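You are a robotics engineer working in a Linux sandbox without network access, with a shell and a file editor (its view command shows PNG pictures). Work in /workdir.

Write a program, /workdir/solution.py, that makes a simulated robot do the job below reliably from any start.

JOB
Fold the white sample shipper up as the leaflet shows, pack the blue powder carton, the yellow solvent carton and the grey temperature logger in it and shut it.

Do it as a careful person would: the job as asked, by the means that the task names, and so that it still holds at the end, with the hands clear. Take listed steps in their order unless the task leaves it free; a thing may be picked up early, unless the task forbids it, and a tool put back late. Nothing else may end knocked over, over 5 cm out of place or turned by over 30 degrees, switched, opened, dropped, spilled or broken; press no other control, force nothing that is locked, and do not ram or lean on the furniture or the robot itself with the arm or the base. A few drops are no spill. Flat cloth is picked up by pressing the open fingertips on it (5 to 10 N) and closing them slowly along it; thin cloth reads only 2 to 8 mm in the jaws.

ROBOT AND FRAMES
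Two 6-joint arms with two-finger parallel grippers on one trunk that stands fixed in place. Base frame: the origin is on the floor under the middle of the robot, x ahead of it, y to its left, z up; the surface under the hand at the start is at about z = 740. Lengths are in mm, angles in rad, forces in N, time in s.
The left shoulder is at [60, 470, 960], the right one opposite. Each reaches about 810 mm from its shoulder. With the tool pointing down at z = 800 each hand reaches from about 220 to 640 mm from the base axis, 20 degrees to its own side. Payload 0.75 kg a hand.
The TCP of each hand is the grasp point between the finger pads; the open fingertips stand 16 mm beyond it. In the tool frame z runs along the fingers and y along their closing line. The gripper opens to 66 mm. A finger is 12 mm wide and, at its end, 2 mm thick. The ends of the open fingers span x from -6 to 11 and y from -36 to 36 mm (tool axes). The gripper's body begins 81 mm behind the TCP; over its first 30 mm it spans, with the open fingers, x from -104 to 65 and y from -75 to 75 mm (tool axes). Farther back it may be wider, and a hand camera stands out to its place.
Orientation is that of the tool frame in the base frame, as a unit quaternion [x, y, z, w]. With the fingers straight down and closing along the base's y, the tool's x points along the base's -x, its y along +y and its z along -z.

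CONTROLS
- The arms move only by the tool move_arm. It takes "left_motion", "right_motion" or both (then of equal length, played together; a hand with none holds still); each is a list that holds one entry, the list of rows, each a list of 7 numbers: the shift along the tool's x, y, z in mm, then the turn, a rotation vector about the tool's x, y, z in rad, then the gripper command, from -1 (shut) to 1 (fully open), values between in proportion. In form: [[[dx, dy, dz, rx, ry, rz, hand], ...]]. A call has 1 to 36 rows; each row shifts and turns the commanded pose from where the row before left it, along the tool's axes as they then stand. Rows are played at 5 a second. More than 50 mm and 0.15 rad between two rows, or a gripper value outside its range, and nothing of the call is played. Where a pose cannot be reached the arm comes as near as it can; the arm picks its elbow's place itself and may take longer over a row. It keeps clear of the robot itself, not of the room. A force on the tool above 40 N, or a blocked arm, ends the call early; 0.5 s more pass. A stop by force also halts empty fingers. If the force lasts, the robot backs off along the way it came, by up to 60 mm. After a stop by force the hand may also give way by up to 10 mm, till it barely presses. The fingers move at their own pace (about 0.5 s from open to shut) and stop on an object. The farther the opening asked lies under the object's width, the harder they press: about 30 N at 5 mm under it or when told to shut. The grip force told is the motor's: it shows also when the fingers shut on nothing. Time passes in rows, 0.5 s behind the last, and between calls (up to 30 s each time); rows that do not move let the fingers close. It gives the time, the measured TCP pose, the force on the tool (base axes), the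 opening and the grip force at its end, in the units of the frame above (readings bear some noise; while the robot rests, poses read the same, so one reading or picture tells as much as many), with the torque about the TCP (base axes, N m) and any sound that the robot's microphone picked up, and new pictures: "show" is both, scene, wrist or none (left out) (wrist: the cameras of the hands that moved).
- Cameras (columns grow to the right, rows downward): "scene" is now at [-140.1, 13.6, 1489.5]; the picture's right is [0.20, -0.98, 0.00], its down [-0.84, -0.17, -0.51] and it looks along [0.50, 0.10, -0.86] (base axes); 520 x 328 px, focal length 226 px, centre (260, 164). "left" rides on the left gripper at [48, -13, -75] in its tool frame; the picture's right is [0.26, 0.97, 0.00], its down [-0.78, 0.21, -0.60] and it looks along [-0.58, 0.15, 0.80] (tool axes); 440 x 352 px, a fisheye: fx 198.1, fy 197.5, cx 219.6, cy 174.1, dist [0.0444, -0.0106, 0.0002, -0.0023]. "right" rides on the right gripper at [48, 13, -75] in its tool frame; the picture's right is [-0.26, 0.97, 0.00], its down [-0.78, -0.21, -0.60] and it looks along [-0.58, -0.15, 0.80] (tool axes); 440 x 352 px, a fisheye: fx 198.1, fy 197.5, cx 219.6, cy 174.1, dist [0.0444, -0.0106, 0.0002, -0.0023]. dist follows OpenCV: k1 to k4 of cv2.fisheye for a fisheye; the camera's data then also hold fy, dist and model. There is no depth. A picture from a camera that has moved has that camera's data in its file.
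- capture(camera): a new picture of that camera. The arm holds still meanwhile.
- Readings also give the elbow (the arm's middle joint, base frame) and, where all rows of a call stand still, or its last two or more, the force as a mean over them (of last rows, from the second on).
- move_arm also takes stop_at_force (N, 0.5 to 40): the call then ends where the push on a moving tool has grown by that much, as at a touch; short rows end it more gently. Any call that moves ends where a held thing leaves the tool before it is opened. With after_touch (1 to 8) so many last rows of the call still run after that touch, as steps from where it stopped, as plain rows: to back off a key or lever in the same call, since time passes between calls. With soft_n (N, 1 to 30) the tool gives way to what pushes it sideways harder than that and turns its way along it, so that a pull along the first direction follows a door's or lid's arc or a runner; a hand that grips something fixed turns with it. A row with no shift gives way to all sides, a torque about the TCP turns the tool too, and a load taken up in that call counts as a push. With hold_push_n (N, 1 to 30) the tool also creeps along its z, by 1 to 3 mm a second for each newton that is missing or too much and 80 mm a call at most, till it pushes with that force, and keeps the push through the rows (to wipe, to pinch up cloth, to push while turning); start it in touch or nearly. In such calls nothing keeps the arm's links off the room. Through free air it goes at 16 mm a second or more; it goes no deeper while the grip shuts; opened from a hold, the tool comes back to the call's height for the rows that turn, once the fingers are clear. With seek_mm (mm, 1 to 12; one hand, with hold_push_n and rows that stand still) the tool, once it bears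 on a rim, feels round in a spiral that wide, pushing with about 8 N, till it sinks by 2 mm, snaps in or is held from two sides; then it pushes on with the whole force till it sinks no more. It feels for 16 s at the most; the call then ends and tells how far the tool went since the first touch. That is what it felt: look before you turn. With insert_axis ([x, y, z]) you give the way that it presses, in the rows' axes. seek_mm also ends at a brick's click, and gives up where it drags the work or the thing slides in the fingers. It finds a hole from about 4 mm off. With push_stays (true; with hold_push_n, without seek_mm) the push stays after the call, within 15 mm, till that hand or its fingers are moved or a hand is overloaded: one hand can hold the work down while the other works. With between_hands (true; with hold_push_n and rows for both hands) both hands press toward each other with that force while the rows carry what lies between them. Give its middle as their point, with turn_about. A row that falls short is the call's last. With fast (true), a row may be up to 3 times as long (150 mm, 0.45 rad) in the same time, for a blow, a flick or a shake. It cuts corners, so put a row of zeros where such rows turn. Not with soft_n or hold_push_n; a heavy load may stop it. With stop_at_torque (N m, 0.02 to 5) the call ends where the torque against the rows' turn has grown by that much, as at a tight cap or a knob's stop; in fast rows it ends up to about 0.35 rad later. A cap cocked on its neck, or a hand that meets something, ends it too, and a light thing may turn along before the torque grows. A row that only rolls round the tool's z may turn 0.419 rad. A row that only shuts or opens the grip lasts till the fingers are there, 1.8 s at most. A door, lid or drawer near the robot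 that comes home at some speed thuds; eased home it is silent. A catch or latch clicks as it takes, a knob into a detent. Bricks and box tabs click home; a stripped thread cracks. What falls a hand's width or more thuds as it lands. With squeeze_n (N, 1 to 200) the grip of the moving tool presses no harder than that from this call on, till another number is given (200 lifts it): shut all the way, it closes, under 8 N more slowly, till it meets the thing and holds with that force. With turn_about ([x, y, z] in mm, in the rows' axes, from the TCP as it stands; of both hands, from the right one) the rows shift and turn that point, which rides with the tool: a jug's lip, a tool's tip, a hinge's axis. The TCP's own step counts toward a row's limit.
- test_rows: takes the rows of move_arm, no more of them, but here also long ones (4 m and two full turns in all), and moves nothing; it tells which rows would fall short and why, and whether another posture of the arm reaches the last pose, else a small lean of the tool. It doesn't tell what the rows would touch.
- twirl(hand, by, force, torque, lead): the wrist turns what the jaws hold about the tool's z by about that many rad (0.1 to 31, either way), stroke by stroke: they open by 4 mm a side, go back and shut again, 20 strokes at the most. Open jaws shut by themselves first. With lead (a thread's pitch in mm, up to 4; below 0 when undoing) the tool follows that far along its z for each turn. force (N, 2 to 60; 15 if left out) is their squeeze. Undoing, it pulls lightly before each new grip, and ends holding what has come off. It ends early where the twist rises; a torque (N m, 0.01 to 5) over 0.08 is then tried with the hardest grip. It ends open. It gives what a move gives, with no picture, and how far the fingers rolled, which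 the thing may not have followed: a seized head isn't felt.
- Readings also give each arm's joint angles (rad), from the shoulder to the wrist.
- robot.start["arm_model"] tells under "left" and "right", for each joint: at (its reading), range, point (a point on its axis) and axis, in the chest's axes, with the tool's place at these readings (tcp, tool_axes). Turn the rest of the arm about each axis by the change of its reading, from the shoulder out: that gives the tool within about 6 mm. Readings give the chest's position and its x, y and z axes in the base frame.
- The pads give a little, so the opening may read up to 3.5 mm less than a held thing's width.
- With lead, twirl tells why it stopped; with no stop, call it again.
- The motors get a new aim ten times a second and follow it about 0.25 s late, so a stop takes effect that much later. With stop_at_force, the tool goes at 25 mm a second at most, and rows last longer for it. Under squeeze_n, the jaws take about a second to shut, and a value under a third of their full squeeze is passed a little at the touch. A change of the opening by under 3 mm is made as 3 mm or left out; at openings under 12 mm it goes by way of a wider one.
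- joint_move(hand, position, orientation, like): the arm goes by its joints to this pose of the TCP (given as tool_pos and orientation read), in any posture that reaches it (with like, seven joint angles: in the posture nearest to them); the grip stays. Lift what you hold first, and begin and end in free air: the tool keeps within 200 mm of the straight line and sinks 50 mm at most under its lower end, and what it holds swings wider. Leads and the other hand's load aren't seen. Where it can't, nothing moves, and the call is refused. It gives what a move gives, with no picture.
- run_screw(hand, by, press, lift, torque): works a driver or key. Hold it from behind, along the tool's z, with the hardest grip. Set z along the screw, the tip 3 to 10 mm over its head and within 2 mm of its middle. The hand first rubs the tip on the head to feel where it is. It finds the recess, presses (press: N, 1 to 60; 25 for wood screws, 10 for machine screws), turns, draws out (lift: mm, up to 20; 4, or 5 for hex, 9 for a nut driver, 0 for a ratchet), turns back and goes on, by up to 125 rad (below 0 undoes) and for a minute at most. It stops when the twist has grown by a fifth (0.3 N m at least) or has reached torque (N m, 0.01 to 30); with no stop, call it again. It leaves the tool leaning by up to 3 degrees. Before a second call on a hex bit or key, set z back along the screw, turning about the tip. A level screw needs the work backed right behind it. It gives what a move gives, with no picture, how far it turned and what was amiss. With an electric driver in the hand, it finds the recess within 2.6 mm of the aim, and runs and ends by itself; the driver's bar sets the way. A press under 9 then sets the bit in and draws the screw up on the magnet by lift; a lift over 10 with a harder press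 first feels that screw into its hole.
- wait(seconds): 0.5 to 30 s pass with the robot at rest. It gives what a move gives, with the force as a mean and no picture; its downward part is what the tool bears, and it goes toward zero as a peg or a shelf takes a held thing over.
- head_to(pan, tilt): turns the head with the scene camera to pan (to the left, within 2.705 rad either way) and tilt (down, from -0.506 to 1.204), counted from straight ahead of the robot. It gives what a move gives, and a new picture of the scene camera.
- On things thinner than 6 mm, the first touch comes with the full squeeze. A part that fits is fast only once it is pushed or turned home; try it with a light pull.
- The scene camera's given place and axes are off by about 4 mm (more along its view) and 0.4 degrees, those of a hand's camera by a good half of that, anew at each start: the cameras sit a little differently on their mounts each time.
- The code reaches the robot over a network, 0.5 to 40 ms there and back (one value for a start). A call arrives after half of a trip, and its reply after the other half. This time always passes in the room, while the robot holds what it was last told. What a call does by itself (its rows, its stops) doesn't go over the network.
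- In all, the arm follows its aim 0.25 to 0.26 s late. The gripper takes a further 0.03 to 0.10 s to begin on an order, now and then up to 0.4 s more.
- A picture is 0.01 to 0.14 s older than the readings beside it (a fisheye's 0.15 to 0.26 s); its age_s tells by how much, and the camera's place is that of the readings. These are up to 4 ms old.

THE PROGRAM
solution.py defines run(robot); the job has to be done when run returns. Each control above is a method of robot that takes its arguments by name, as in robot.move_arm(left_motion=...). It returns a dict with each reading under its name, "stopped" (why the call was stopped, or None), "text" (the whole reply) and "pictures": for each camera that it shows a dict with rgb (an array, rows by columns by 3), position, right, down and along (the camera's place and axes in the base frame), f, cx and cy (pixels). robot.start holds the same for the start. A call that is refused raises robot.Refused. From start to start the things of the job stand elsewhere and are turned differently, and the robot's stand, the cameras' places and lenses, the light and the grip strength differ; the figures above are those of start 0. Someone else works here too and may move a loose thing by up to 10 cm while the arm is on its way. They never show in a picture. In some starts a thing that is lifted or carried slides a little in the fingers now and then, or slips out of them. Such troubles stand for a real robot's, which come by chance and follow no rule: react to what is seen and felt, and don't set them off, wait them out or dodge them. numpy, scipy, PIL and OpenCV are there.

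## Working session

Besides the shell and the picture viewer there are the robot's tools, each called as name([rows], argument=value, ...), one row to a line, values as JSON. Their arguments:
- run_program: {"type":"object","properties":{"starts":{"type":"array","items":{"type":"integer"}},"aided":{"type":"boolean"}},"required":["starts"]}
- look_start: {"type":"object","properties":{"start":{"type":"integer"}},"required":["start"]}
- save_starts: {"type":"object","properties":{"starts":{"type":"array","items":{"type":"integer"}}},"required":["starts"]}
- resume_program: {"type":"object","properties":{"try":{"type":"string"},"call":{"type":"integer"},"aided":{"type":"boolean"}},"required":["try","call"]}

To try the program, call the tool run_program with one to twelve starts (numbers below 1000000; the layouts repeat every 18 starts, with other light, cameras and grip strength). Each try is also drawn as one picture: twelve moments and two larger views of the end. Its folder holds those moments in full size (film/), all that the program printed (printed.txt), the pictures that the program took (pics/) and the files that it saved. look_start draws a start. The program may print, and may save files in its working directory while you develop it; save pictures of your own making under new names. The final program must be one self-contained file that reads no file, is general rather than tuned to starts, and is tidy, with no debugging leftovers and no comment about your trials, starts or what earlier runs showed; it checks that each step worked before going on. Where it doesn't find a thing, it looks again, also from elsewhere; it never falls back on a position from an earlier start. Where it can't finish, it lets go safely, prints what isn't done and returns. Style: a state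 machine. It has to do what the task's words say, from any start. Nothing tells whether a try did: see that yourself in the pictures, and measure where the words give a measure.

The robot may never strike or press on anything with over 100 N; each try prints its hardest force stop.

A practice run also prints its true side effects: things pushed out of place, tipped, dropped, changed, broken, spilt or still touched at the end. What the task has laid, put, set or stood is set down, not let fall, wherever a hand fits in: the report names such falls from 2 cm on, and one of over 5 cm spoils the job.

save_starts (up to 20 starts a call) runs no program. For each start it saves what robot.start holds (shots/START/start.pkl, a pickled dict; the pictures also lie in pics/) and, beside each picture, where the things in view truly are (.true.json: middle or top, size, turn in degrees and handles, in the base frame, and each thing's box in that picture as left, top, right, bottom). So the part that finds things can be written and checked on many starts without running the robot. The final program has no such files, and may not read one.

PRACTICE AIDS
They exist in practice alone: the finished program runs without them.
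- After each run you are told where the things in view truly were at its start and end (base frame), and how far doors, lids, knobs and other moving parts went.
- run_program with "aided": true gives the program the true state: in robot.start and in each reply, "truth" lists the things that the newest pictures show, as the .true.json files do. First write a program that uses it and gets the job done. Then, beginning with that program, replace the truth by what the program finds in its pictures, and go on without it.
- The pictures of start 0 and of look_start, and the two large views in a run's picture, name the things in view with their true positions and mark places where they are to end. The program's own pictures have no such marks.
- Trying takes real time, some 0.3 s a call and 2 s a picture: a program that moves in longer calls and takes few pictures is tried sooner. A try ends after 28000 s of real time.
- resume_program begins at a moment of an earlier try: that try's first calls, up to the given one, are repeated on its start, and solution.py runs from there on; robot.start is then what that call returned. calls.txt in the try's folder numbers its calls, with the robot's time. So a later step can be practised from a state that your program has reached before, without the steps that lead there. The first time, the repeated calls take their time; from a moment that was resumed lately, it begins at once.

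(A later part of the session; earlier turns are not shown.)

```bash
cd /workdir && cat fin/f_job.py
```

```text
# ---------------------------------------------------------------------------- the job

class State(enum.Enum):
    """The steps of the job; each value says what is left undone if the job ends there."""

    SURVEY = 'finding the blank'
    CALIBRATE = 'calibrating the arms'
    CLEAR = 'moving the items out of the way'
    PLACE = 'bringing the blank between the hands'
    SIDES = 'raising the sides'
    FRONT_EARS = 'folding the front ears in'
    BACK_EARS = 'folding the back ears in'
    FRONT_WALL = 'raising the front wall'
    LOCK = 'locking the inner wall'
    LID = 'raising the lid'
    TUCKS = 'folding the wings and the flap'
    PACK = 'packing the items'
    SHUT = 'shutting the lid'
    CHECK = 'checking the shipper'
    DONE = 'nothing'


PARKING_Y = -205
FOLLOWS, LOST_TURN = 0.75, 4
FRONT_EARS_STATION = (371, -32, 0)
BACK_EARS_STATION = (375, 40, 0)
FRONT_WALL_STATION = (375, 40, 0)
PACKING_STATION = (385, -30, 0)
SLOTS = {'blue carton': -50, 'yellow carton': -4, 'logger': 46}
ROLLED = {'left side': 89, 'right side': 89, 'left front ear': 89, 'right front ear': 89,
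          'front wall': 90, 'wall top': 82, 'inner wall': 97}
SHUT = {'back wall': 87, 'lid': 93}
WALL_GUESSES = [dict(zip(FRONT_CHAIN, (angle, 0.8 * bend, 1.2 * bend)))
                for angle in range(0, 91, 10) for bend in range(0, 91, 10)]
RAISED, SPRUNG, AJAR = ({'back wall': wall, 'lid': lid} for wall, lid in ((42, 0), (48, 30), (82, 72)))

# guesses at the hinges that a step may have left at any angle when it went wrong
AT_STAKE = {
    State.SIDES: [sweep('left side'), sweep('right side')],
    State.FRONT_EARS: [sweep('left side', 'left front ear'), sweep('right side', 'right front ear')],
    State.BACK_EARS: [sweep('left side', 'left back ear'), sweep('right side', 'right back ear')],
    State.FRONT_WALL: [WALL_GUESSES, sweep('left side')],
    State.LOCK: [WALL_GUESSES],
    State.LID: [sweep('right wing')],
    State.TUCKS: [sweep('right wing'), sweep('left wing'), sweep('flap')],
}
POSTURES = {
    State.LID: [RAISED, {'back wall': 22}, {'back wall': 0}],
    State.TUCKS: [RAISED],
    State.SHUT: [SPRUNG, RAISED, AJAR, SHUT],
}


class Job(Workcell):
    """One method for each state; it does its step, checks it and gives the next state."""

    def __init__(self, robot):
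        super().__init__(robot)
        self.state, self.packed, self.holding_tray = State.SURVEY, {}, False

    # ------------------------------------------------------------------------ getting ready

    def survey(self):
        for arm in self.rig.arms:
            self.rig.settle(arm, arm.rest)
        for pan in HEAD_PANS:
            view = self.overview(pan)
            self.box.expect({'x': 420, 'y': 200, 'yaw': 0}, 200)
            try:
                self.find_box({'scene': view}, 260, 180)
            except Setback:
                continue
            self.table = Table(view, self.box)
            self.eyes.brink = self.table.front
            return State.CALIBRATE
        raise Setback('the blank is not to be seen')

    def calibrate_arms(self):
        self.calibrate(3)
        return State.CLEAR

    def room(self, point, item):
        """How far the other items are from a point."""
        return min(np.linalg.norm(other.pose.p - point) for other in self.items.values() if other is not item)

    def parked(self, item):
        return item.points()[:, 1].max() < PARKING_Y and item['x'] > 280 and self.room(item.pose.p, item) > 62

    def free_places(self, item, xs, ys):
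        spots = [(x, y) for y in ys for x in xs
                 if self.table.margin((x, y)) > 29 and self.room((x, y, TABLE), item) > 84]
        return [on_table(x, y, yaw) for x, y in spots[:8] for yaw in (0, 180, 30, 210, -30, 150)]

    def clear(self):
        missing = self.find_items(SLOTS)
        if missing:
            raise Setback(f'the {missing[0]} is not to be seen')
        in_the_way = [item for item in self.items.values() if not self.parked(item)]
        if not in_the_way:
            return State.PLACE
        item = min(in_the_way, key=lambda item: item['y'])
        try:
            carry = Carry(self, self.right, item, self.free_places(item, range(310, 600, 15), (-244, -234, -330)), 42)
        except Unreachable:
            carry = Carry(self, self.left, item, self.free_places(item, range(300, 460, 30), (-30, 20)), 42)
        carry.run()
        self.withdraw()
        return State.CLEAR

    def drag(self, goal):
        """Draw the blank's middle to a goal with one fingertip."""
        to_box = self.box.pose.R.T
        spot = BLANK_MIDDLE + to_box @ [np.clip(340 - (self.box.pose @ BLANK_MIDDLE)[0], -50, 50), 0, 0]
        self.hold_down(self.left, spot[:2], 180 - self.box['yaw'], (to_box @ [0, 15, 0])[:2], 10)
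        self.feel(self.left, CARD)
        shift = goal - self.box.pose @ BLANK_MIDDLE
        self.rig.play(self.left.path().by(shift, 18).pause(2))
        self.box.expect({'x': self.box['x'] + shift[0], 'y': self.box['y'] + shift[1]}, 20)
        self.lift_off(self.left)
        self.find_box({'scene': self.overview()}, 60, 30)

    def stroke(self, goal, turn):
        """Turn the blank with a fingertip of each hand while its middle goes to a goal."""
        def tips(arm, part, height):
            middle = self.box.pose @ BLANK_MIDDLE * (1 - part) + goal * part
            spot = middle - arm.sign * 75 * level(90 + turn * (part - 0.5)) + UP * height
            return tips_at(spot, pointing(180, (np.interp(spot[0], (370, 500), (0, -25)), -20 * arm.sign)))

        arms = self.rig.arms
        self.track(self.look(*(self.route(arm, tips(arm, 0, 70), 0) for arm in arms)))
        self.rig.play(*(arm.path().line(tips(arm, 0, 15)).line(tips(arm, 0, CARD), 6) for arm in arms))
        self.rig.play(*(arm.path().press(-10 * UP) for arm in arms), squeeze_n=200)
        for arm in arms:
            self.feel(arm, CARD)
        travel = np.linalg.norm(goal - self.box.pose @ BLANK_MIDDLE) + abs(turn) * 75 * RAD
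        paths = [arm.path() for arm in arms]
        for part, path in itertools.product(steps_to(0, travel, 9) / travel, paths):
            drag = unit(tips(path.arm, part, 0).p - tips(path.arm, part - 0.01, 0).p)
            path.to(tips(path.arm, part, CARD), 3 * drag - 10 * UP)
        self.rig.play(*(path.pause(2) for path in paths))
        yaw = self.box['yaw'] + turn * FOLLOWS
        self.box.expect(dict(zip(POSE_KEYS, (*(goal - rz(yaw) @ BLANK_MIDDLE)[:2], yaw))), 8)
        views = self.look(*(arm.path().press(NO_FORCE, 2).back(70) for arm in arms))
        self.find_box({'scene': views['scene']}, 30, 25)
        self.track(views)

    def slide(self, x, y, yaw, slack=1):
        """Bring the blank to a station while its middle panels still lie flat."""
        goal = on_table(x, y, yaw) @ BLANK_MIDDLE
        turning_place = np.array([np.clip(self.table.back - 245, 310, 430), 45, TABLE])
        for _ in range(12):
            middle, turn = self.box.pose @ BLANK_MIDDLE, wrap(yaw - self.box['yaw'])
            target = turning_place if abs(turn) > 62 else goal
            if abs(turn) < 4 * slack and np.linalg.norm(goal - middle) < 9 * slack:
                return self.withdraw()
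            if np.linalg.norm(target - middle) > 110 or np.linalg.norm(middle - shoulder('right')) > 760:
                self.withdraw()
                self.drag(turning_place)
            else:
                self.stroke(target, np.clip((turn + LOST_TURN * np.sign(turn) * (abs(turn) > 4)) / FOLLOWS, -62, 62))
        raise Setback('the blank does not follow the fingertips')

    def sides_station(self):
        return np.clip(self.table.back - 255, 335, 400), 0, -55

    def place(self):
        self.slide(*self.sides_station())
        self.calibrate(5)
        return State.SIDES

    # ------------------------------------------------------------------------ the tray

    def sides(self):
        for worker, holder in (self.rig.arms, self.rig.arms[::-1]):
            if self.box[worker.side + ' side'] < SideWall.UPRIGHT - 12:
                self.slide(*self.sides_station())
                heading, lean = (180, (27, 0)) if holder is self.right else (-150, (-27, 13))
                self.hold_down(holder, (holder.sign * 26, SideWall.Y), heading, lean, 22)
                SideWall(self, worker).work()
                self.lift_off(holder)
                self.withdraw()
        return State.FRONT_EARS

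    def ears(self, worker, end, y):
        for side, sign in SIGN.items():
            ear = f'{side} {end} ear'
            if self.box[ear] < 72:
                pinch = Pinch(self, worker, ear, (sign * 111.5, y), 90 + 90 * sign, worker.sign)
                pinch.take(30, {side + ' side': 86, ear: max(0, self.box[ear])})
                pinch.fold(150, {side + ' side': 86})
                if self.box[ear] < 72:
                    raise Setback(f'the {ear} has sprung back')

    def front_ears(self):
        self.slide(*FRONT_EARS_STATION)
        self.hold_down(self.left, (0, 175), 130, (0, 25))
        self.ears(self.right, 'front', -89)
        self.lift_off(self.left)
        self.withdraw()
        return State.BACK_EARS

    def back_ears(self):
        self.slide(*BACK_EARS_STATION)
        self.hold_down(self.right, (0, -122), 180, (0, -34))
        self.ears(self.left, 'back', 86)
        self.lift_off(self.right)
        self.withdraw()
        return State.FRONT_WALL

    def rock(self, top=42):
        """Pin the front wall to the table and tip the rest up by the left side, which leaves the wall raised."""
        self.hold_down(self.right, (15, -90), 180, (15, -30))
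        pinch = Pinch(self, self.left, 'left side', (-113, 15), -25, 1)
        pinch.take(30, {'left side': 88})
        hinge = self.box.pose @ np.array([0, -59, 0])
        tipped = lambda angle: about(hinge, rot(level(self.box['yaw']) * angle)) @ pinch.pose()
        for first, last, rows in ((0, top, 25), (top, 22, 0)):
            path = self.left.path()
            for angle in steps_to(first, last, 4):
                path.line(tipped(angle))
            self.rig.play(path.pause(rows))
        self.rig.play(self.right.path().press(NO_FORCE, 2).by(self.box.pose.R @ [0, -45, 60]))
        path = self.left.path()
        for angle in steps_to(22, 0, 4):
            path.line(tipped(angle))
        self.rig.play(path)
        self.box.loosen(['left side'], 6)
        self.track(pinch.release(), [{'front wall': angle} for angle in (22, 10, 0)])

    def front_wall(self):
        if self.rig.clicks or self.box['front wall'] > 72:
            self.box.expect(ROLLED, 3)
            return State.LOCK
        down = lambda: sum(self.box[hinge] for hinge in FRONT_CHAIN) < 12
        self.slide(*FRONT_WALL_STATION, slack=1 if down() else 2)
        if down():
            self.rock()
        if down():
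            raise Setback('the front wall stays down')
        self.hold_down(self.left, (-10, 47), -120, (0, 38))
        wall = InnerWall(self, self.right)
        wall.roll()
        wall.seat()
        self.lift_off(self.right, self.left)
        self.box.expect(ROLLED, 3)
        self.withdraw()
        if not self.rig.clicks:
            self.inspect([{}], WALL_GUESSES)
        return State.FRONT_WALL

    def press_rim(self, x):
        """Press on the top of the front wall, which drives the tabs home."""
        arm, at = self.right, lambda z: self.over((x, RIM_Y + 1, z), 90)
        self.track(self.look(self.route(arm, at(RIM_Z + 45), 0)))
        path = arm.path().line(at(RIM_Z + 12)).line(at(RIM_Z + 3), 3)
        for push in (6, 12, 20):
            path.line(at(RIM_Z + 3 - push / 6), force=-push * UP).pause(2)
        self.rig.play(path)
        self.lift_off(arm)

    def lock(self):
        """Press the tabs into their slots until they have clicked."""
        if self.box['front wall'] < 72:
            return State.FRONT_WALL
        for x in (0, -45, 45):
            if self.rig.clicks < 2:
                self.press_rim(x)
            if not self.rig.clicks:
                wall = InnerWall(self, self.right)
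                wall.straddle()
                wall.seat()
                self.lift_off(self.right)
        if not self.rig.clicks:
            raise Setback('the tabs have not clicked home')
        self.box.expect(ROLLED, 3)
        self.withdraw()
        return State.LID

    # ------------------------------------------------------------------------ the lid

    def on_wall(self, z=20):
        return self.over((WALL_GRIP_X, RIM_Y, z), 180)

    def move_tray(self, x, y, yaw):
        """Pinch the front wall with the right hand, and slide the tray to a station."""
        arm = self.right
        if not self.holding_tray:
            self.track(self.look(self.route(arm, self.on_wall(85), 36)))
            self.rig.play(arm.path().line(self.on_wall(), 12).grip(0, 4), squeeze_n=200)
            if not 6 < self.rig.opening(arm) < 13:
                raise Setback('the front wall is not between the fingers')
            self.holding_tray = True
        self.box.expect({'x': x, 'y': y, 'yaw': self.box['yaw'] + wrap(yaw - self.box['yaw'])}, 2)
        self.track(self.look(arm.path().press(-4 * UP, 1).line(self.on_wall(), 10)))

    def let_tray_go(self):
        self.rig.play(self.right.path().grip(30, 3).press(NO_FORCE, 1).back(65))
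        self.holding_tray = False

    def wing(self, sign):
        side = 'left' if sign < 0 else 'right'
        return Pinch(self, self.left, side + ' wing', (sign * 109, 181), -90 - 28 * sign, -1)

    def lid(self):
        """Tip the tray to get the lid off the table, take it by a wing, raise it and fold that wing."""
        if self.box['back wall'] > 30:
            return State.TUCKS
        self.move_tray(385, 10, 32)
        edge = self.box.pose @ np.array([0, -60.5, 0])
        tipped = lambda angle: about(edge, rot(level(self.box['yaw']) * angle))
        path, pinch, start = self.right.path().press(NO_FORCE, 1), self.wing(1), self.box['back wall']
        for angle in steps_to(0, 22, 3):
            path.line(tipped(angle) @ self.on_wall())
        self.rig.play(path)
        pinch.take(56, carried=tipped(22))
        left, right = self.left.path(), self.right.path()
        for part in steps_to(0, 1, 0.06):
            tilt = tipped(22 * max(0, 1 - 2 * part))
            left.to(tilt @ pinch.pose({'back wall': start + (90 - start) * part}))
            right.to(tilt @ self.on_wall(), -4 * part * UP)
        self.rig.play(left, right)
        self.rig.wait(6)
        path = self.left.path()
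        for angle in steps_to(90, 52, 5):
            path.line(pinch.pose({'back wall': angle}))
        self.rig.play(path)
        self.box.expect({'back wall': 44}, 5)
        pinch.fold(153, {'back wall': 52})
        return State.TUCKS

    def tucks(self):
        flap = Pinch(self, self.left, 'flap', (-52, 232), -55, -1)
        for pinch, top, wall, station in ((self.wing(1), 153, 52, (385, 10, 32)), (self.wing(-1), 153, 52, (385, 18, -40)),
                                          (flap, 103, 46, (385, 18, -40))):
            if self.box[pinch.panel] < SPRING_BACK * top - 16:
                if abs(wrap(station[2] - self.box['yaw'])) > 10 or not self.holding_tray:
                    self.rig.play(self.route(self.left, self.left.rest))
                    self.move_tray(*station)
                pinch.take(50)
                pinch.fold(top, {'back wall': wall})
                return State.TUCKS
        self.rig.play(self.route(self.left, self.left.rest))
        self.move_tray(*PACKING_STATION)
        self.let_tray_go()
        self.press_rim(0)
        self.withdraw()
        return State.PACK

    def peer_in(self, item):
        """Look for an item in the tray; tell whether it is there."""
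        view = self.look(self.route(self.right, self.over((0, -15, 110), 90), OPEN))['right']
        self.withdraw()
        item.state.update(x=self.box['x'], y=self.box['y'])
        return match_item(view, item, 72, self.box.pose) > 0.3

    def put_in(self, item):
        """Carry an item to its slot in the tray; tell whether there was a way to."""
        goals = [self.box.pose @ Pose((SLOTS[item.name], y, CARD), rz(yaw)) for y in (2, 18, -12) for yaw in (90, -90)]
        try:
            carry = Carry(self, self.right, item, goals, 56)
        except Unreachable:
            return False
        views = carry.run()
        if match_item(views['right'], item, 9, self.box.pose) < 0.1:
            raise Setback(f'the {item.name} is not in the tray')
        self.track(views)
        self.withdraw()
        return True

    def pack(self):
        waiting = [name for name in SLOTS if name not in self.packed]
        if not waiting:
            return State.SHUT
        for name, place in self.packed.items():
            self.items[name].put(self.box.pose @ place)
        fallen_in = self.find_items(waiting)
        for name in fallen_in:
            if not self.peer_in(self.items[name]):
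                raise Setback(f'the {name} is not to be seen')
        for name in fallen_in + waiting:
            place = lambda: self.box.pose.inverse() @ self.items[name].pose
            if self.put_in(self.items[name]) or name in fallen_in and abs(place().p[0] - SLOTS[name]) < 20:
                self.packed[name] = place()
                return State.PACK
        raise Setback(f'there is no room to grip the {waiting[0]}')

    def tuck_in(self):
        """Bring the lid down with the left hand and tuck the flap in with the right."""
        left, right, rig, in_box = self.left, self.right, self.rig, lambda vector: self.box.pose.R @ vector

        def outside(panel, y, changes, gap=0):
            return self.box.pose.inverse() @ (self.box.frames(changes)[panel] @ np.array([0, y, -gap]))

        def on_lid(wall, lid, lean=40, width=55, gap=0):
            return self.over(outside('lid', 150, {'back wall': wall, 'lid': lid}, gap), 180, (0, lean), -width / 2 - 2)

        def on_flap(lid, flap, gap=0):
            return self.over(outside('flap', 231, {'back wall': 90, 'lid': lid, 'flap': flap}, gap), 180, (0, -42), 2)

        across_rim = lambda reach, z: self.over((0, RIM_Y + reach, z), 180, (0, -57), -2)
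        behind = self.over((0, 230, 85), 180, (0, 69))
        self.track(self.look(self.route(right, across_rim(-10, 90), 0), self.route(left, behind, 0)))
        wall, lid = self.box['back wall'] - 3, min(self.box['lid'], 35)
        rig.play(right.path().line(across_rim(12, 56)).line(across_rim(12, RIM_Z - 2), 4).press(-14 * UP), squeeze_n=200)
        path = left.path().line(on_lid(wall, lid, 69, 0, 2), 12)
        for part in steps_to(0, 1, 0.125):
            path.line(on_lid(wall + (90 - wall) * part, lid + 10 * part, 69 - 24 * part, 0))
        for angle in steps_to(lid + 10, 58, 5.5):
            width, lean = np.interp(angle - lid, (10, 40 - lid / 2), (0, 55)), np.interp(angle, (10, 40), (45, 40))
            path.grip(width).line(on_lid(90, angle, lean, width), force=in_box([0, -3 * cos(angle), -3 * sin(angle)]))
        rig.play(path)
        rig.play(right.path().press(NO_FORCE, 2).line(across_rim(10, 55), 4).line(across_rim(-40, 58)))
        rig.play(left.path().line(on_lid(90, 65), 2, -3 * UP).pause(2))
        path = right.path().line(on_flap(65, 50, 14)).line(on_flap(65, 58), 5)
        for angle in steps_to(58, 112, 7):
            path.line(on_flap(65, angle), force=in_box([0, 5, 0]))
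        rig.play(path)
        lowering, tucking = left.path(), right.path()
        for angle in steps_to(65, 76, 2.2):
            lowering.to(on_lid(90, angle))
            tucking.to(on_flap(angle, 112 - 0.6 * (angle - 65)))
        rig.play(lowering, tucking)
        rig.play(right.path().press(NO_FORCE, 2).by(in_box([0, -20, 12]), 7).line(self.on_top(-50, 100)))

    def on_top(self, y, z):
        return self.over((0, y, z), 180, (0, -20))

    def shut(self):
        shift, turn = self.box.pose.distance(on_table(*PACKING_STATION))
        if self.box['lid'] > 55:
            self.rig.play(self.route(self.right, self.on_top(-50, 110), 0))
        elif shift > 20 or turn > 8:
            self.move_tray(*PACKING_STATION)
            self.let_tray_go()
            return State.SHUT
        else:
            self.tuck_in()
        self.rig.play(self.right.path().line(self.on_top(-35, 75)).line(self.on_top(-38, 49), 5, -6 * UP).pause(4))
        self.lift_off(self.left)
        self.lift_off(self.right)
        return State.CHECK

    def check(self):
        """See that the lid stays down by itself, with nothing of the contents in sight."""
        self.box.expect(SPRUNG, 6)
        self.withdraw()
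        self.rig.wait(5)
        views = self.inspect(POSTURES[State.SHUT])
        inside = self.box.pose @ np.insert(grid(1, 0.1) * [75, 48], 2, 34, axis=1)
        if any(sample(view.yellow, view.project(inside)).mean() > 0.01 for view in views.values()):
            self.find_box(views, 30, 10, [SPRUNG, RAISED])
        return State.DONE if all(abs(self.box[hinge] - angle) < 9 for hinge, angle in SHUT.items()) else State.SHUT

    # ------------------------------------------------------------------------ the state machine

    def let_go(self):
        """Open whatever pinches, and draw both hands back, a hand that holds the card down last."""
        self.holding_tray = False
        for arm in sorted(self.rig.arms, key=lambda arm: arm.force[2] < -15):
            opening = self.rig.opening(arm)
            astride = arm is self.right and self.state in (State.FRONT_WALL, State.LOCK)
            self.rig.regain(arm, OPEN if astride else min(OPEN, opening + 16) if opening > 0.8 else 0)

    def recover(self):
        self.let_go()
        if self.table is not None:
            self.withdraw()
            postures = POSTURES.get(self.state, [{}])
            self.find_box({'scene': self.overview()}, 110, 40, postures)
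            if self.state in AT_STAKE or self.state in POSTURES:
                self.inspect(postures, *AT_STAKE.get(self.state, ()))

    def run(self):
        steps = {State.SURVEY: self.survey, State.CALIBRATE: self.calibrate_arms, State.CLEAR: self.clear,
                 State.PLACE: self.place, State.SIDES: self.sides, State.FRONT_EARS: self.front_ears,
                 State.BACK_EARS: self.back_ears, State.FRONT_WALL: self.front_wall, State.LOCK: self.lock,
                 State.LID: self.lid, State.TUCKS: self.tucks, State.PACK: self.pack, State.SHUT: self.shut,
                 State.CHECK: self.check}
        visits, upset = collections.Counter(), False
        while self.state is not State.DONE and visits[self.state] < 12:
            visits[self.state] += 1
            try:
                if upset:
                    self.recover()
                self.state, upset = steps[self.state](), False
            except Setback as setback:
                print(f'Setback while {self.state.value}: {setback}.')
                upset = True
        if self.state is State.DONE:
            print('The shipper is folded, packed and shut.')
        else:
            with contextlib.suppress(Setback):
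                self.let_go()
            print(f'Not done: {self.state.value} and all that follows.')


def run(robot):
    Job(robot).run()
```

```bash
cd /workdir && cat fin/a_geo.py fin/c_arm.py
```

```text
"""Fold the sample shipper, pack the two cartons and the logger in it and shut it.

Lengths are in mm, angles in degrees and forces in N. The box frame has its origin under the
middle of the shipper's base, x along the long side and y toward the lid.
"""
import collections
import contextlib
import copy
import enum
import functools
import itertools

import cv2
import numpy as np
from scipy.spatial import ConvexHull
from scipy.spatial.transform import Rotation

TABLE = 740.0
CARD = 2.9
UP = np.array([0.0, 0.0, 1.0])
RAD = np.pi / 180


# ---------------------------------------------------------------------------- geometry

def sin(angle):
    return np.sin(angle * RAD)


def cos(angle):
    return np.cos(angle * RAD)


def bearing(vector):
    return np.arctan2(vector[1], vector[0]) / RAD


def wrap(angle, period=360):
    return (angle + period / 2) % period - period / 2


def level(angle):
    """The horizontal unit vector with this bearing."""
    return np.array([cos(angle), sin(angle), 0.0])


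def unit(vectors):
    return vectors / (np.linalg.norm(vectors, axis=-1, keepdims=True) + 1e-9)


def rot(vector):
    """Rotation matrix of a rotation vector."""
    return cv2.Rodrigues(np.asarray(vector, float) * RAD)[0]


def rotvec(matrix):
    return Rotation.from_matrix(matrix).as_rotvec() / RAD


def rx(angle):
    return rot([angle, 0, 0])


def ry(angle):
    return rot([0, angle, 0])


def rz(angle):
    return rot([0, 0, angle])


class Pose:
    """A rigid transform; `pose @ x` applies it to another pose or to points."""

    def __init__(self, p=(0, 0, 0), R=np.eye(3)):
        self.p, self.R = np.array(p, float), R

    def __matmul__(self, other):
        if isinstance(other, Pose):
            return Pose(self @ other.p, self.R @ other.R)
        return np.asarray(other, float) @ self.R.T + self.p

    def inverse(self):
        return Pose(-self.p @ self.R, self.R.T)

    def shifted(self, shift):
        return Pose(self.p + shift, self.R)

    def toward(self, other, part):
        turn = rotvec(self.R.T @ other.R)
        return Pose(self.p + (other.p - self.p) * part, self.R @ rot(turn * part))

    def distance(self, other):
        """Length of the shift and size of the turn that lead to the other pose."""
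        return np.linalg.norm(other.p - self.p), np.linalg.norm(rotvec(self.R.T @ other.R))


def about(point, R):
    """The turn R about a point."""
    return Pose(point - R @ np.asarray(point, float), R)


def on_table(x, y, yaw):
    return Pose((x, y, TABLE), rz(yaw))


# ---------------------------------------------------------------------------- kinematics

SIGN = {'left': -1.0, 'right': 1.0}
JOINT_LOW = np.array([-173.0, -102.0, 29.0, -173.0, 8.0, -173.0])
JOINT_HIGH = np.array([173.0, 68.3, 176.0, 173.0, 124.0, 173.0])
UPPER_ARM, FOREARM, HAND = np.array([60.0, 0.0, 300.0]), 300.0, 199.7


def shoulder(side):
    return np.array([60.0, -470.0 * SIGN[side], 960.0])


def chain(side, q):
    """The tool's pose, the joints' axes and a point on each axis."""
    sign, origin = SIGN[side], shoulder(side)
    waist = rz(sign * q[0])
    upper = waist @ ry(q[1])
    lower = upper @ ry(q[2])
    rolled = lower @ rz(sign * q[3])
    bent = rolled @ ry(q[4])
    elbow = origin + upper @ UPPER_ARM
    wrist = elbow + lower[:, 2] * FOREARM
    axes = np.array([sign * UP, waist[:, 1], waist[:, 1], sign * lower[:, 2], rolled[:, 1], sign * bent[:, 2]])
    tool = Pose(wrist + bent[:, 2] * HAND, bent @ rz(sign * q[5]))
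    return tool, axes, np.array([origin, origin, elbow, wrist, wrist, wrist])


def forward(side, q):
    return chain(side, q)[0]


def inverse(side, tool):
    """Joint angles with the elbow up, or None where the wrist is too far away."""
    sign, upper = SIGN[side], np.linalg.norm(UPPER_ARM)
    wrist = tool.p - tool.R[:, 2] * HAND - shoulder(side)
    bend_cos = (wrist @ wrist - upper ** 2 - FOREARM ** 2) / (2 * upper * FOREARM)
    if abs(bend_cos) > 1:
        return None
    bend, crank = np.arccos(bend_cos) / RAD, bearing(UPPER_ARM[::-2])
    lift = bearing([wrist[2], np.hypot(*wrist[:2])]) - bearing([upper + FOREARM * bend_cos, FOREARM * sin(bend)])
    rest = (rz(bearing(wrist)) @ ry(lift + bend)).T @ tool.R
    return np.array([sign * bearing(wrist), lift - crank, bend + crank, sign * bearing(rest[:, 2]),
                     np.arccos(np.clip(rest[2, 2], -1, 1)) / RAD, sign * bearing([-rest[2, 0], rest[2, 1]])])


def read_tool(reply, side):
    return Pose(reply[side + '_tool_pos'], Rotation.from_quat(reply[side + '_orientation']).as_matrix())


# ---------------------------------------------------------------------------- the things

def symmetric(half):
    return half + mirrored(half)


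def mirrored(outline):
    return [(-x, y) for x, y in outline[::-1]]


SIDE = [(86.5, -55.7), (130, -55.7), (130, 55.7), (86.5, 55.7)]
FRONT_EAR = [(90, -111), (118.5, -111), (128.1, -91.7), (128.1, -55.6), (90, -55.6)]
BACK_EAR = [(90, 55.8), (128.1, 55.8), (128.1, 85.4), (118.2, 105.6), (90, 105.6)]
WING = [(81.9, 108.2), (91.4, 110.7), (98.1, 116.1), (106.6, 126.7), (117.5, 146.5), (117.5, 189.7), (81.9, 203.2)]
INNER_WALL = [(31, -149.9), (32, -152.9), (63, -152.9), (64, -149.9), (81.4, -149.9), (84.2, -108.8)]

# panel: its parent, a point on its crease, the way it points when flat, its outline when flat
SHIPPER = {
    'base': (None, (0, 0), (0, 0), symmetric([(86.5, -59), (86.5, 59)])),
    'left side': ('base', (-86.5, 0), (-1, 0), mirrored(SIDE)),
    'right side': ('base', (86.5, 0), (1, 0), SIDE),
    'left front ear': ('left side', (0, -55.6), (0, -1), mirrored(FRONT_EAR)),
    'right front ear': ('right side', (0, -55.6), (0, -1), FRONT_EAR),
    'left back ear': ('left side', (0, 55.8), (0, 1), mirrored(BACK_EAR)),
    'right back ear': ('right side', (0, 55.8), (0, 1), BACK_EAR),
    'front wall': ('base', (0, -59), (0, -1), symmetric([(88.3, -102), (88.3, -59)])),
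    'wall top': ('front wall', (0, -102), (0, -1), symmetric([(84.5, -108.8), (84.5, -102)])),
    'inner wall': ('wall top', (0, -108.8), (0, -1), symmetric(INNER_WALL)),
    'back wall': ('base', (0, 59), (0, 1), symmetric([(87, 59), (87, 102.2)])),
    'lid': ('back wall', (0, 102.2), (0, 1), symmetric([(83, 102.2), (83, 210.2)])),
    'left wing': ('lid', (-81.9, 0), (-1, 0), mirrored(WING)),
    'right wing': ('lid', (81.9, 0), (1, 0), WING),
    'flap': ('lid', (0, 210.2), (0, 1), symmetric([(77.7, 210.2), (65.9, 244.9)])),
}
BLANK_MIDDLE = np.array([0.0, 46.0, 0.0])
ITEM_SIZES = {'blue carton': (58, 32, 31), 'yellow carton': (58, 32, 31), 'logger': (62, 34, 18)}


class Body:
    """A tree of hinged flat panels on the table; `state` holds x, y, yaw and the hinge angles."""

    def __init__(self, name, panels, thickness):
        self.name, self.panels, self.thickness = name, panels, thickness
        self.hinges = [panel for panel in panels if panels[panel][0]]
        self.state = dict.fromkeys(['x', 'y', 'yaw'] + self.hinges, 0.0)
        self.doubt = dict.fromkeys(self.state, 0.05)
        self.rims = {panel: self._rim(panel) for panel in panels}
        self.stencils = {panel: self._stencil(panel) for panel in panels}

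    def _rim(self, panel, spacing=5):
        """Points along a panel's outline, its direction there, and whether it is a cut edge."""
        outline = np.array([(x, y, 0) for x, y in self.panels[panel][3]], float)
        points, ways = [], []
        for start, end in zip(outline, np.roll(outline, -1, 0)):
            count = int(np.linalg.norm(end - start) / spacing)
            points += [start + (end - start) * (k + 0.5) / count for k in range(count)]
            ways += [unit(end - start)] * count
        points, cut = np.array(points), np.ones(len(points), bool)
        for hinge in self.hinges:
            parent, point, way, _ = self.panels[hinge]
            if panel in (hinge, parent):
                cut &= abs((points[:, :2] - point) @ way) > 1.5
        return points, np.array(ways), cut

    def _stencil(self, panel):
        """The panel as a mask with one pixel to the mm, and the place of its first pixel."""
        outline = np.array(self.panels[panel][3], float)
        corner = outline.min(0) - 2
        mask = np.zeros((np.ptp(outline, axis=0)[::-1] + 5).astype(int), np.uint8)
        cv2.fillPoly(mask, [((outline - corner) * 8).astype(np.int32)], 1, shift=3)
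        return mask.astype(np.float32), corner

    def __getitem__(self, key):
        return self.state[key]

    def copy(self):
        twin = copy.copy(self)
        twin.state, twin.doubt = dict(self.state), dict(self.doubt)
        return twin

    def expect(self, values, doubt):
        """Take these values as the best guess, with a standard deviation."""
        self.state.update(values)
        self.doubt.update(dict.fromkeys(values, doubt))

    def loosen(self, keys, slack):
        for key in keys:
            self.doubt[key] = np.hypot(self.doubt[key], slack)

    @property
    def pose(self):
        return on_table(self['x'], self['y'], self['yaw'])

    def put(self, pose):
        self.state.update(x=pose.p[0], y=pose.p[1], yaw=bearing(pose.R[:, 0]))

    def crease(self, panel):
        """A point and the axis of a panel's hinge when flat."""
        _, point, way, _ = self.panels[panel]
        return np.array([*point, self.thickness / 2]), np.array([way[1], -way[0], 0.0])

    def frames(self, changes=None):
        """For each panel, the transform from the flat blank to the robot's base frame."""
        state = {**self.state, **(changes or {})}
        frames = {}
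        for panel, (parent, *_) in self.panels.items():
            if parent is None:
                frames[panel] = on_table(state['x'], state['y'], state['yaw'])
            else:
                point, axis = self.crease(panel)
                frames[panel] = frames[parent] @ about(point, rot(axis * state[panel]))
        return frames

    def carries(self, hinge, panel):
        return panel is not None and (panel == hinge or self.carries(hinge, self.panels[panel][0]))

    def points(self, changes=None):
        """Points all over the panels, in the base frame."""
        frames, clouds = self.frames(changes), []
        for panel, (mask, corner) in self.stencils.items():
            rim, inside = self.rims[panel][0], np.argwhere(mask[6::12, 6::12])[:, ::-1] * 12 + 6 + corner
            top = np.vstack([rim, np.c_[inside, np.zeros(len(inside))]]) + UP * self.thickness
            clouds.append(frames[panel] @ np.vstack([rim, top]))
        return np.vstack(clouds)


def make_item(name):
    length, width, height = ITEM_SIZES[name]
    outline = symmetric([(length / 2, -width / 2), (length / 2, width / 2)])
    return Body(name, {'base': (None, (0, 0), (0, 0), outline)}, height)

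# ---------------------------------------------------------------------------- the arms

OPEN = 66.0
TIP = np.array([5.0, 0.0, 16.0])
PLATE_EDGE, PLATE_TOP = 185.0, 832.0
NO_FORCE = np.zeros(3)
ROWS_PER_CALL = 36
STRETCHED = 42


class Setback(Exception):
    """A step has not worked."""


class Unreachable(Setback):
    """A planned motion is beyond the arm, or its way is not free."""


def pointing(heading, lean=(0, 0)):
    """Fingers down, the tool's x toward the heading, and the wrist leaning toward x and y."""
    return rot([-lean[1], lean[0], 0]) @ rz(heading) @ np.diag([1.0, -1.0, -1.0])


def tips_at(point, R, beside=0):
    """The tool pose that has the fingertips' middle, or a spot beside it on the closing line, at a point."""
    return Pose(np.asarray(point) - R @ (TIP + [0, beside, 0]), R)


def steps_to(first, last, step):
    """Evenly spaced values that lead from the first to the last, without the first."""
    return np.linspace(first, last, max(1, int(np.ceil(abs(last - first) / step))) + 1)[1:]


def cuboid(xs, ys, zs):
    return np.array(list(itertools.product(xs, ys, zs)), float)


@functools.lru_cache(maxsize=None)
def hand_shape(width):
    """The gripper in its tool frame: the faces of its convex parts, and points all over them."""
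    finger = np.vstack([cuboid((0, 10), (0, 2), (16,)), cuboid((-26, 28), (0, 28), (-55,)),
                        cuboid((-22, 20), (4, 26), (-80,))]) + [0, width / 2, 0]
    parts = [finger, finger * [1, -1, 1],
             cuboid((-18, 15), (-75, 75), (-103, -80)), cuboid((-35, 22), (-28, 28), (-215, -95)),
             cuboid((-104, -35), (-22, 22), (-142, -97)), cuboid((15, 64), (-24, 24), (-96, -70))]
    between = np.array([a + (b - a) * k / 8 for part in parts for a, b in itertools.combinations(part, 2)
                        for k in range(1, 8)])
    between = between[np.unique((between / 14).round(), axis=0, return_index=True)[1]]
    return [np.unique(ConvexHull(part).equations.round(4), axis=0) for part in parts], np.vstack(parts + [between])


class Arm:
    """One arm's planned state, and the commands that get its soft, sticky joints there.

    Joint angles are kept as they would read; `offsets` lead from them to the true angles.
    """

    STIFFNESS = np.array([146, 250, 230, 60, 100, 10.4]) * RAD
    SAG = np.array([0, 0.19, 0.12, 1.0, 0.4, 0])
    DRY_FRICTION = np.array([0.13, 0.38, 0.36, 0.1, 0.2, 0.1])
    LOAD_FRICTION = np.array([0, 0.105, 0, 0, 0, 0])

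    def __init__(self, side):
        self.side, self.sign = side, SIGN[side]
        self.offsets, self.slip = np.zeros(6), np.zeros(6)
        self.q = self.command = None
        self.width, self.force = OPEN, NO_FORCE
        self.rest = Pose((290, -450 * self.sign, 1000), pointing(180))

    def path(self):
        return Path(self)

    def pose_at(self, q):
        return forward(self.side, q + self.offsets)

    def solve(self, pose):
        q = inverse(self.side, pose)
        if q is None or (q - self.offsets < JOINT_LOW).any() or (q - self.offsets > JOINT_HIGH).any():
            raise Unreachable(f'the {self.side} arm does not reach {pose.p.round()}')
        return q - self.offsets

    def jacobian(self, q, point=TIP):
        """How a point of the tool moves, and how the tool turns, with each joint (per radian)."""
        tool, axes, origins = chain(self.side, q + self.offsets)
        return np.vstack([np.cross(axes, tool @ point - origins).T, axes.T])

    def points(self):
        """Points all over the hand and the forearm."""
        tool, _, origins = chain(self.side, self.q + self.offsets)
        forearm = np.linspace(origins[2], origins[3], 15)[:, None] + cuboid(*[(-22, 22)] * 3)
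        return np.vstack([tool @ hand_shape(2 * round(self.width / 2))[1], forearm.reshape(-1, 3)])

    def clearance(self, q, width, points):
        """The gap between the hand or forearm and these points, the robot's plate or the table."""
        tool, _, origins = chain(self.side, q + self.offsets)
        faces, own = hand_shape(2 * round(width / 2))
        placed = tool @ own
        gaps = [np.maximum(placed[:, 0] - PLATE_EDGE, placed[:, 2] - PLATE_TOP).min() + 10,
                placed[own[:, 2] < -50, 2].min() - TABLE]
        local = tool.inverse() @ points
        local = local[np.linalg.norm(local - [0, 0, -100], axis=1) < 190]
        gaps += [(local @ part[:, :3].T + part[:, 3]).max(1).min(initial=60) for part in faces]
        way = unit(origins[3] - origins[2])
        nearest = origins[2] + np.clip((points - origins[2]) @ way, 0, FOREARM)[:, None] * way
        return min(*gaps, np.linalg.norm(points - nearest, axis=1).min(initial=100) - 35)

    def aim(self, q, force, lead):
        """The pose to command so that the arm stands at q and its fingertips exert the force."""
        self.slip = np.clip(self.slip + lead + (q - self.q) / 0.1, -1, 1)
        self.q, self.force = q, force
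        tool, axes, origins = chain(self.side, q)
        masses = ((1, origins[1:3].mean(0), 0.8), (2, origins[2:4].mean(0), 0.7), (5, origins[3] + tool.R[:, 2] * 70, 0.9))
        weight = sum(np.cross(axes, centre - origins)[:, 2] * (np.arange(6) <= link) * mass
                     for link, centre, mass in masses) * -9.81e-3
        push = force @ self.jacobian(q)[:3] / 1000
        friction = self.slip * (self.DRY_FRICTION + self.LOAD_FRICTION * abs(weight - push))
        return forward(self.side, q - self.SAG * weight + push / self.STIFFNESS + friction)

    def row(self, target, width):
        step = self.command.inverse() @ target
        self.command, self.width = target, width
        return [float(value) for value in (*step.p, *rotvec(step.R) * RAD, 2 * width / OPEN - 1)]


class Path:
    """A motion of one arm, built up row by row: joint angles, opening and force at the fingertips."""

    def __init__(self, arm):
        self.arm, self.q, self.width, self.force = arm, arm.q, arm.width, arm.force
        self.steps = []

    @property
    def pose(self):
        return self.arm.pose_at(self.q)

    def _add(self, q, lead=0):
        self.q = q
        self.steps.append((q, self.width, self.force, lead))

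    def to(self, pose, force=None):
        """One row to a pose close by."""
        q = self.arm.solve(pose)
        if abs(q - self.q).max() > 60:
            raise Unreachable(f'the {self.arm.side} wrist would flip over')
        self.force = self.force if force is None else np.array(force, float)
        self._add(q)
        return self

    def line(self, pose, step=25, force=None):
        start, first = self.pose, self.force
        shift, turn = start.distance(pose)
        for part in steps_to(0, 1, 1 / max(shift / step, turn / min(6.3, 0.57 * step), 1)):
            self.to(start.toward(pose, part), None if force is None else first + (force - first) * part)
        return self

    def by(self, shift, step=25):
        return self.line(self.pose.shifted(shift), step)

    def back(self, distance):
        """Withdraw along the fingers."""
        return self.by(-distance * self.pose.R[:, 2])

    def swing(self, pose):
        """Go to a pose by the joints."""
        start, goal = self.q, self.arm.solve(pose)
        poses = [self.arm.pose_at(q) for q in np.linspace(start, goal, 9)]
        pace = (np.array([a.distance(b) for a, b in zip(poses, poses[1:])]) / [40, 7.8]).max()
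        for part in steps_to(0, 1, 1 / max(8 * pace, 1)):
            self._add(start + (goal - start) * part)
        return self

    def grip(self, width, rows=0):
        self.width = width
        return self.pause(rows)

    def press(self, force, rows=3):
        for value in np.linspace(self.force, force, rows + 1)[1:]:
            self.force = value
            self._add(self.q)
        return self

    def ease(self, way, rows):
        """Take up the joints' friction for a motion that will set off this way."""
        lead = np.sign(np.linalg.solve(self.arm.jacobian(self.q), [*way, 0, 0, 0]).round(5)) * 2 / rows
        for _ in range(rows):
            self._add(self.q, lead)
        return self

    def pause(self, rows):
        for _ in range(rows):
            self._add(self.q)
        return self

    def gaps(self, points):
        return np.array([self.arm.clearance(q, width, points) for q, width, _, _ in self.steps])


class Rig:
    """Plays paths on the robot and keeps its newest readings."""

    def __init__(self, robot):
        self.robot, self.reply, self.clicks = robot, robot.start, 0
        self.left, self.right = self.arms = Arm('left'), Arm('right')

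    def call(self, name, **arguments):
        try:
            reply = getattr(self.robot, name)(**arguments)
        except self.robot.Refused as refusal:
            raise Unreachable(str(refusal)) from None
        self.reply = {**self.reply, **reply}
        self.clicks += sum(line.count('click') for line in reply['text'].splitlines() if line.startswith('heard'))
        return reply

    def joints(self, arm):
        return np.delete(self.reply[arm.side + '_joint angles'], 2) / RAD

    def tool(self, arm):
        """Where the tool truly is, by the readings."""
        return arm.pose_at(self.joints(arm))

    def opening(self, arm):
        return self.reply[arm.side + '_width']

    def settle(self, arm, pose):
        """Go to a pose in free air by the robot's own planner, which makes the commanded pose known."""
        like = np.insert(arm.solve(pose), 2, 0) * RAD
        reply = self.call('joint_move', hand=arm.side, position=pose.p.tolist(),
                          orientation=Rotation.from_matrix(pose.R).as_quat().tolist(), like=like.tolist())
        if reply['stopped']:
            raise Setback(f"a move ended early: {reply['stopped']}")
        arm.command, arm.q, arm.force, arm.slip = pose, self.joints(arm), NO_FORCE, np.zeros(6)

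    def regain(self, arm, width):
        """After a move that ended early: set the opening, draw back from wherever the hand is, and settle."""
        tool, grip = read_tool(self.reply, arm.side), 2 * width / OPEN - 1
        inward = unit(shoulder(arm.side) - tool.p) * (self.joints(arm)[2] < STRETCHED)
        away = unit(tool.R[2] - UP + tool.R.T @ inward) * 15 * (tool.p[2] < TABLE + 190)
        rows = [[0, 0, 0, 0, 0, 0, grip]] * 4 + [[*away.tolist(), 0, 0, 0, grip]] * 5
        self.call('move_arm', squeeze_n=200, **{arm.side + '_motion': [rows]})
        arm.width = width
        try:
            self.settle(arm, read_tool(self.reply, arm.side).shifted(12 * UP))
        except Unreachable:
            self.settle(arm, arm.rest)

    def set_down(self, arm):
        """Lower what a hand holds until it touches."""
        tool = read_tool(self.reply, arm.side)
        rows = [[*(-5 * tool.R[2]).tolist(), 0, 0, 0, -1]] * int(np.clip((tool.p[2] - TABLE - 20) / 5, 1, ROWS_PER_CALL))
        self.call('move_arm', stop_at_force=15, **{arm.side + '_motion': [rows]})

    def play(self, *paths, show='none', **options):
        length = max(len(path.steps) for path in paths)
        motions = {path.arm.side + '_motion': [] for path in paths}
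        for steps in zip(*(path.pause(length - len(path.steps)).steps for path in paths)):
            moves = [(path.arm, path.arm.command, path.arm.aim(q, force, lead), width)
                     for path, (q, width, force, lead) in zip(paths, steps)]
            pieces = int((np.array([start.distance(end) for _, start, end, _ in moves]) / [49, 8.5]).max()) + 1
            for (arm, start, end, width), rows in zip(moves, motions.values()):
                rows += [arm.row(start.toward(end, (k + 1) / pieces), width) for k in range(pieces)]
        while rows:
            part = {name: [rows[:ROWS_PER_CALL]] for name, rows in motions.items()}
            for rows in motions.values():
                del rows[:ROWS_PER_CALL]
            reply = self.call('move_arm', show='none' if rows else show, **options, **part)
            short = [line for line in reply['text'].splitlines() if 'out of reach' in line]
            if reply['stopped'] or short:
                raise Setback(f"a move ended early: {reply['stopped'] or short[0]}")
        return reply

    def wait(self, seconds):
        self.call('wait', seconds=seconds)
```

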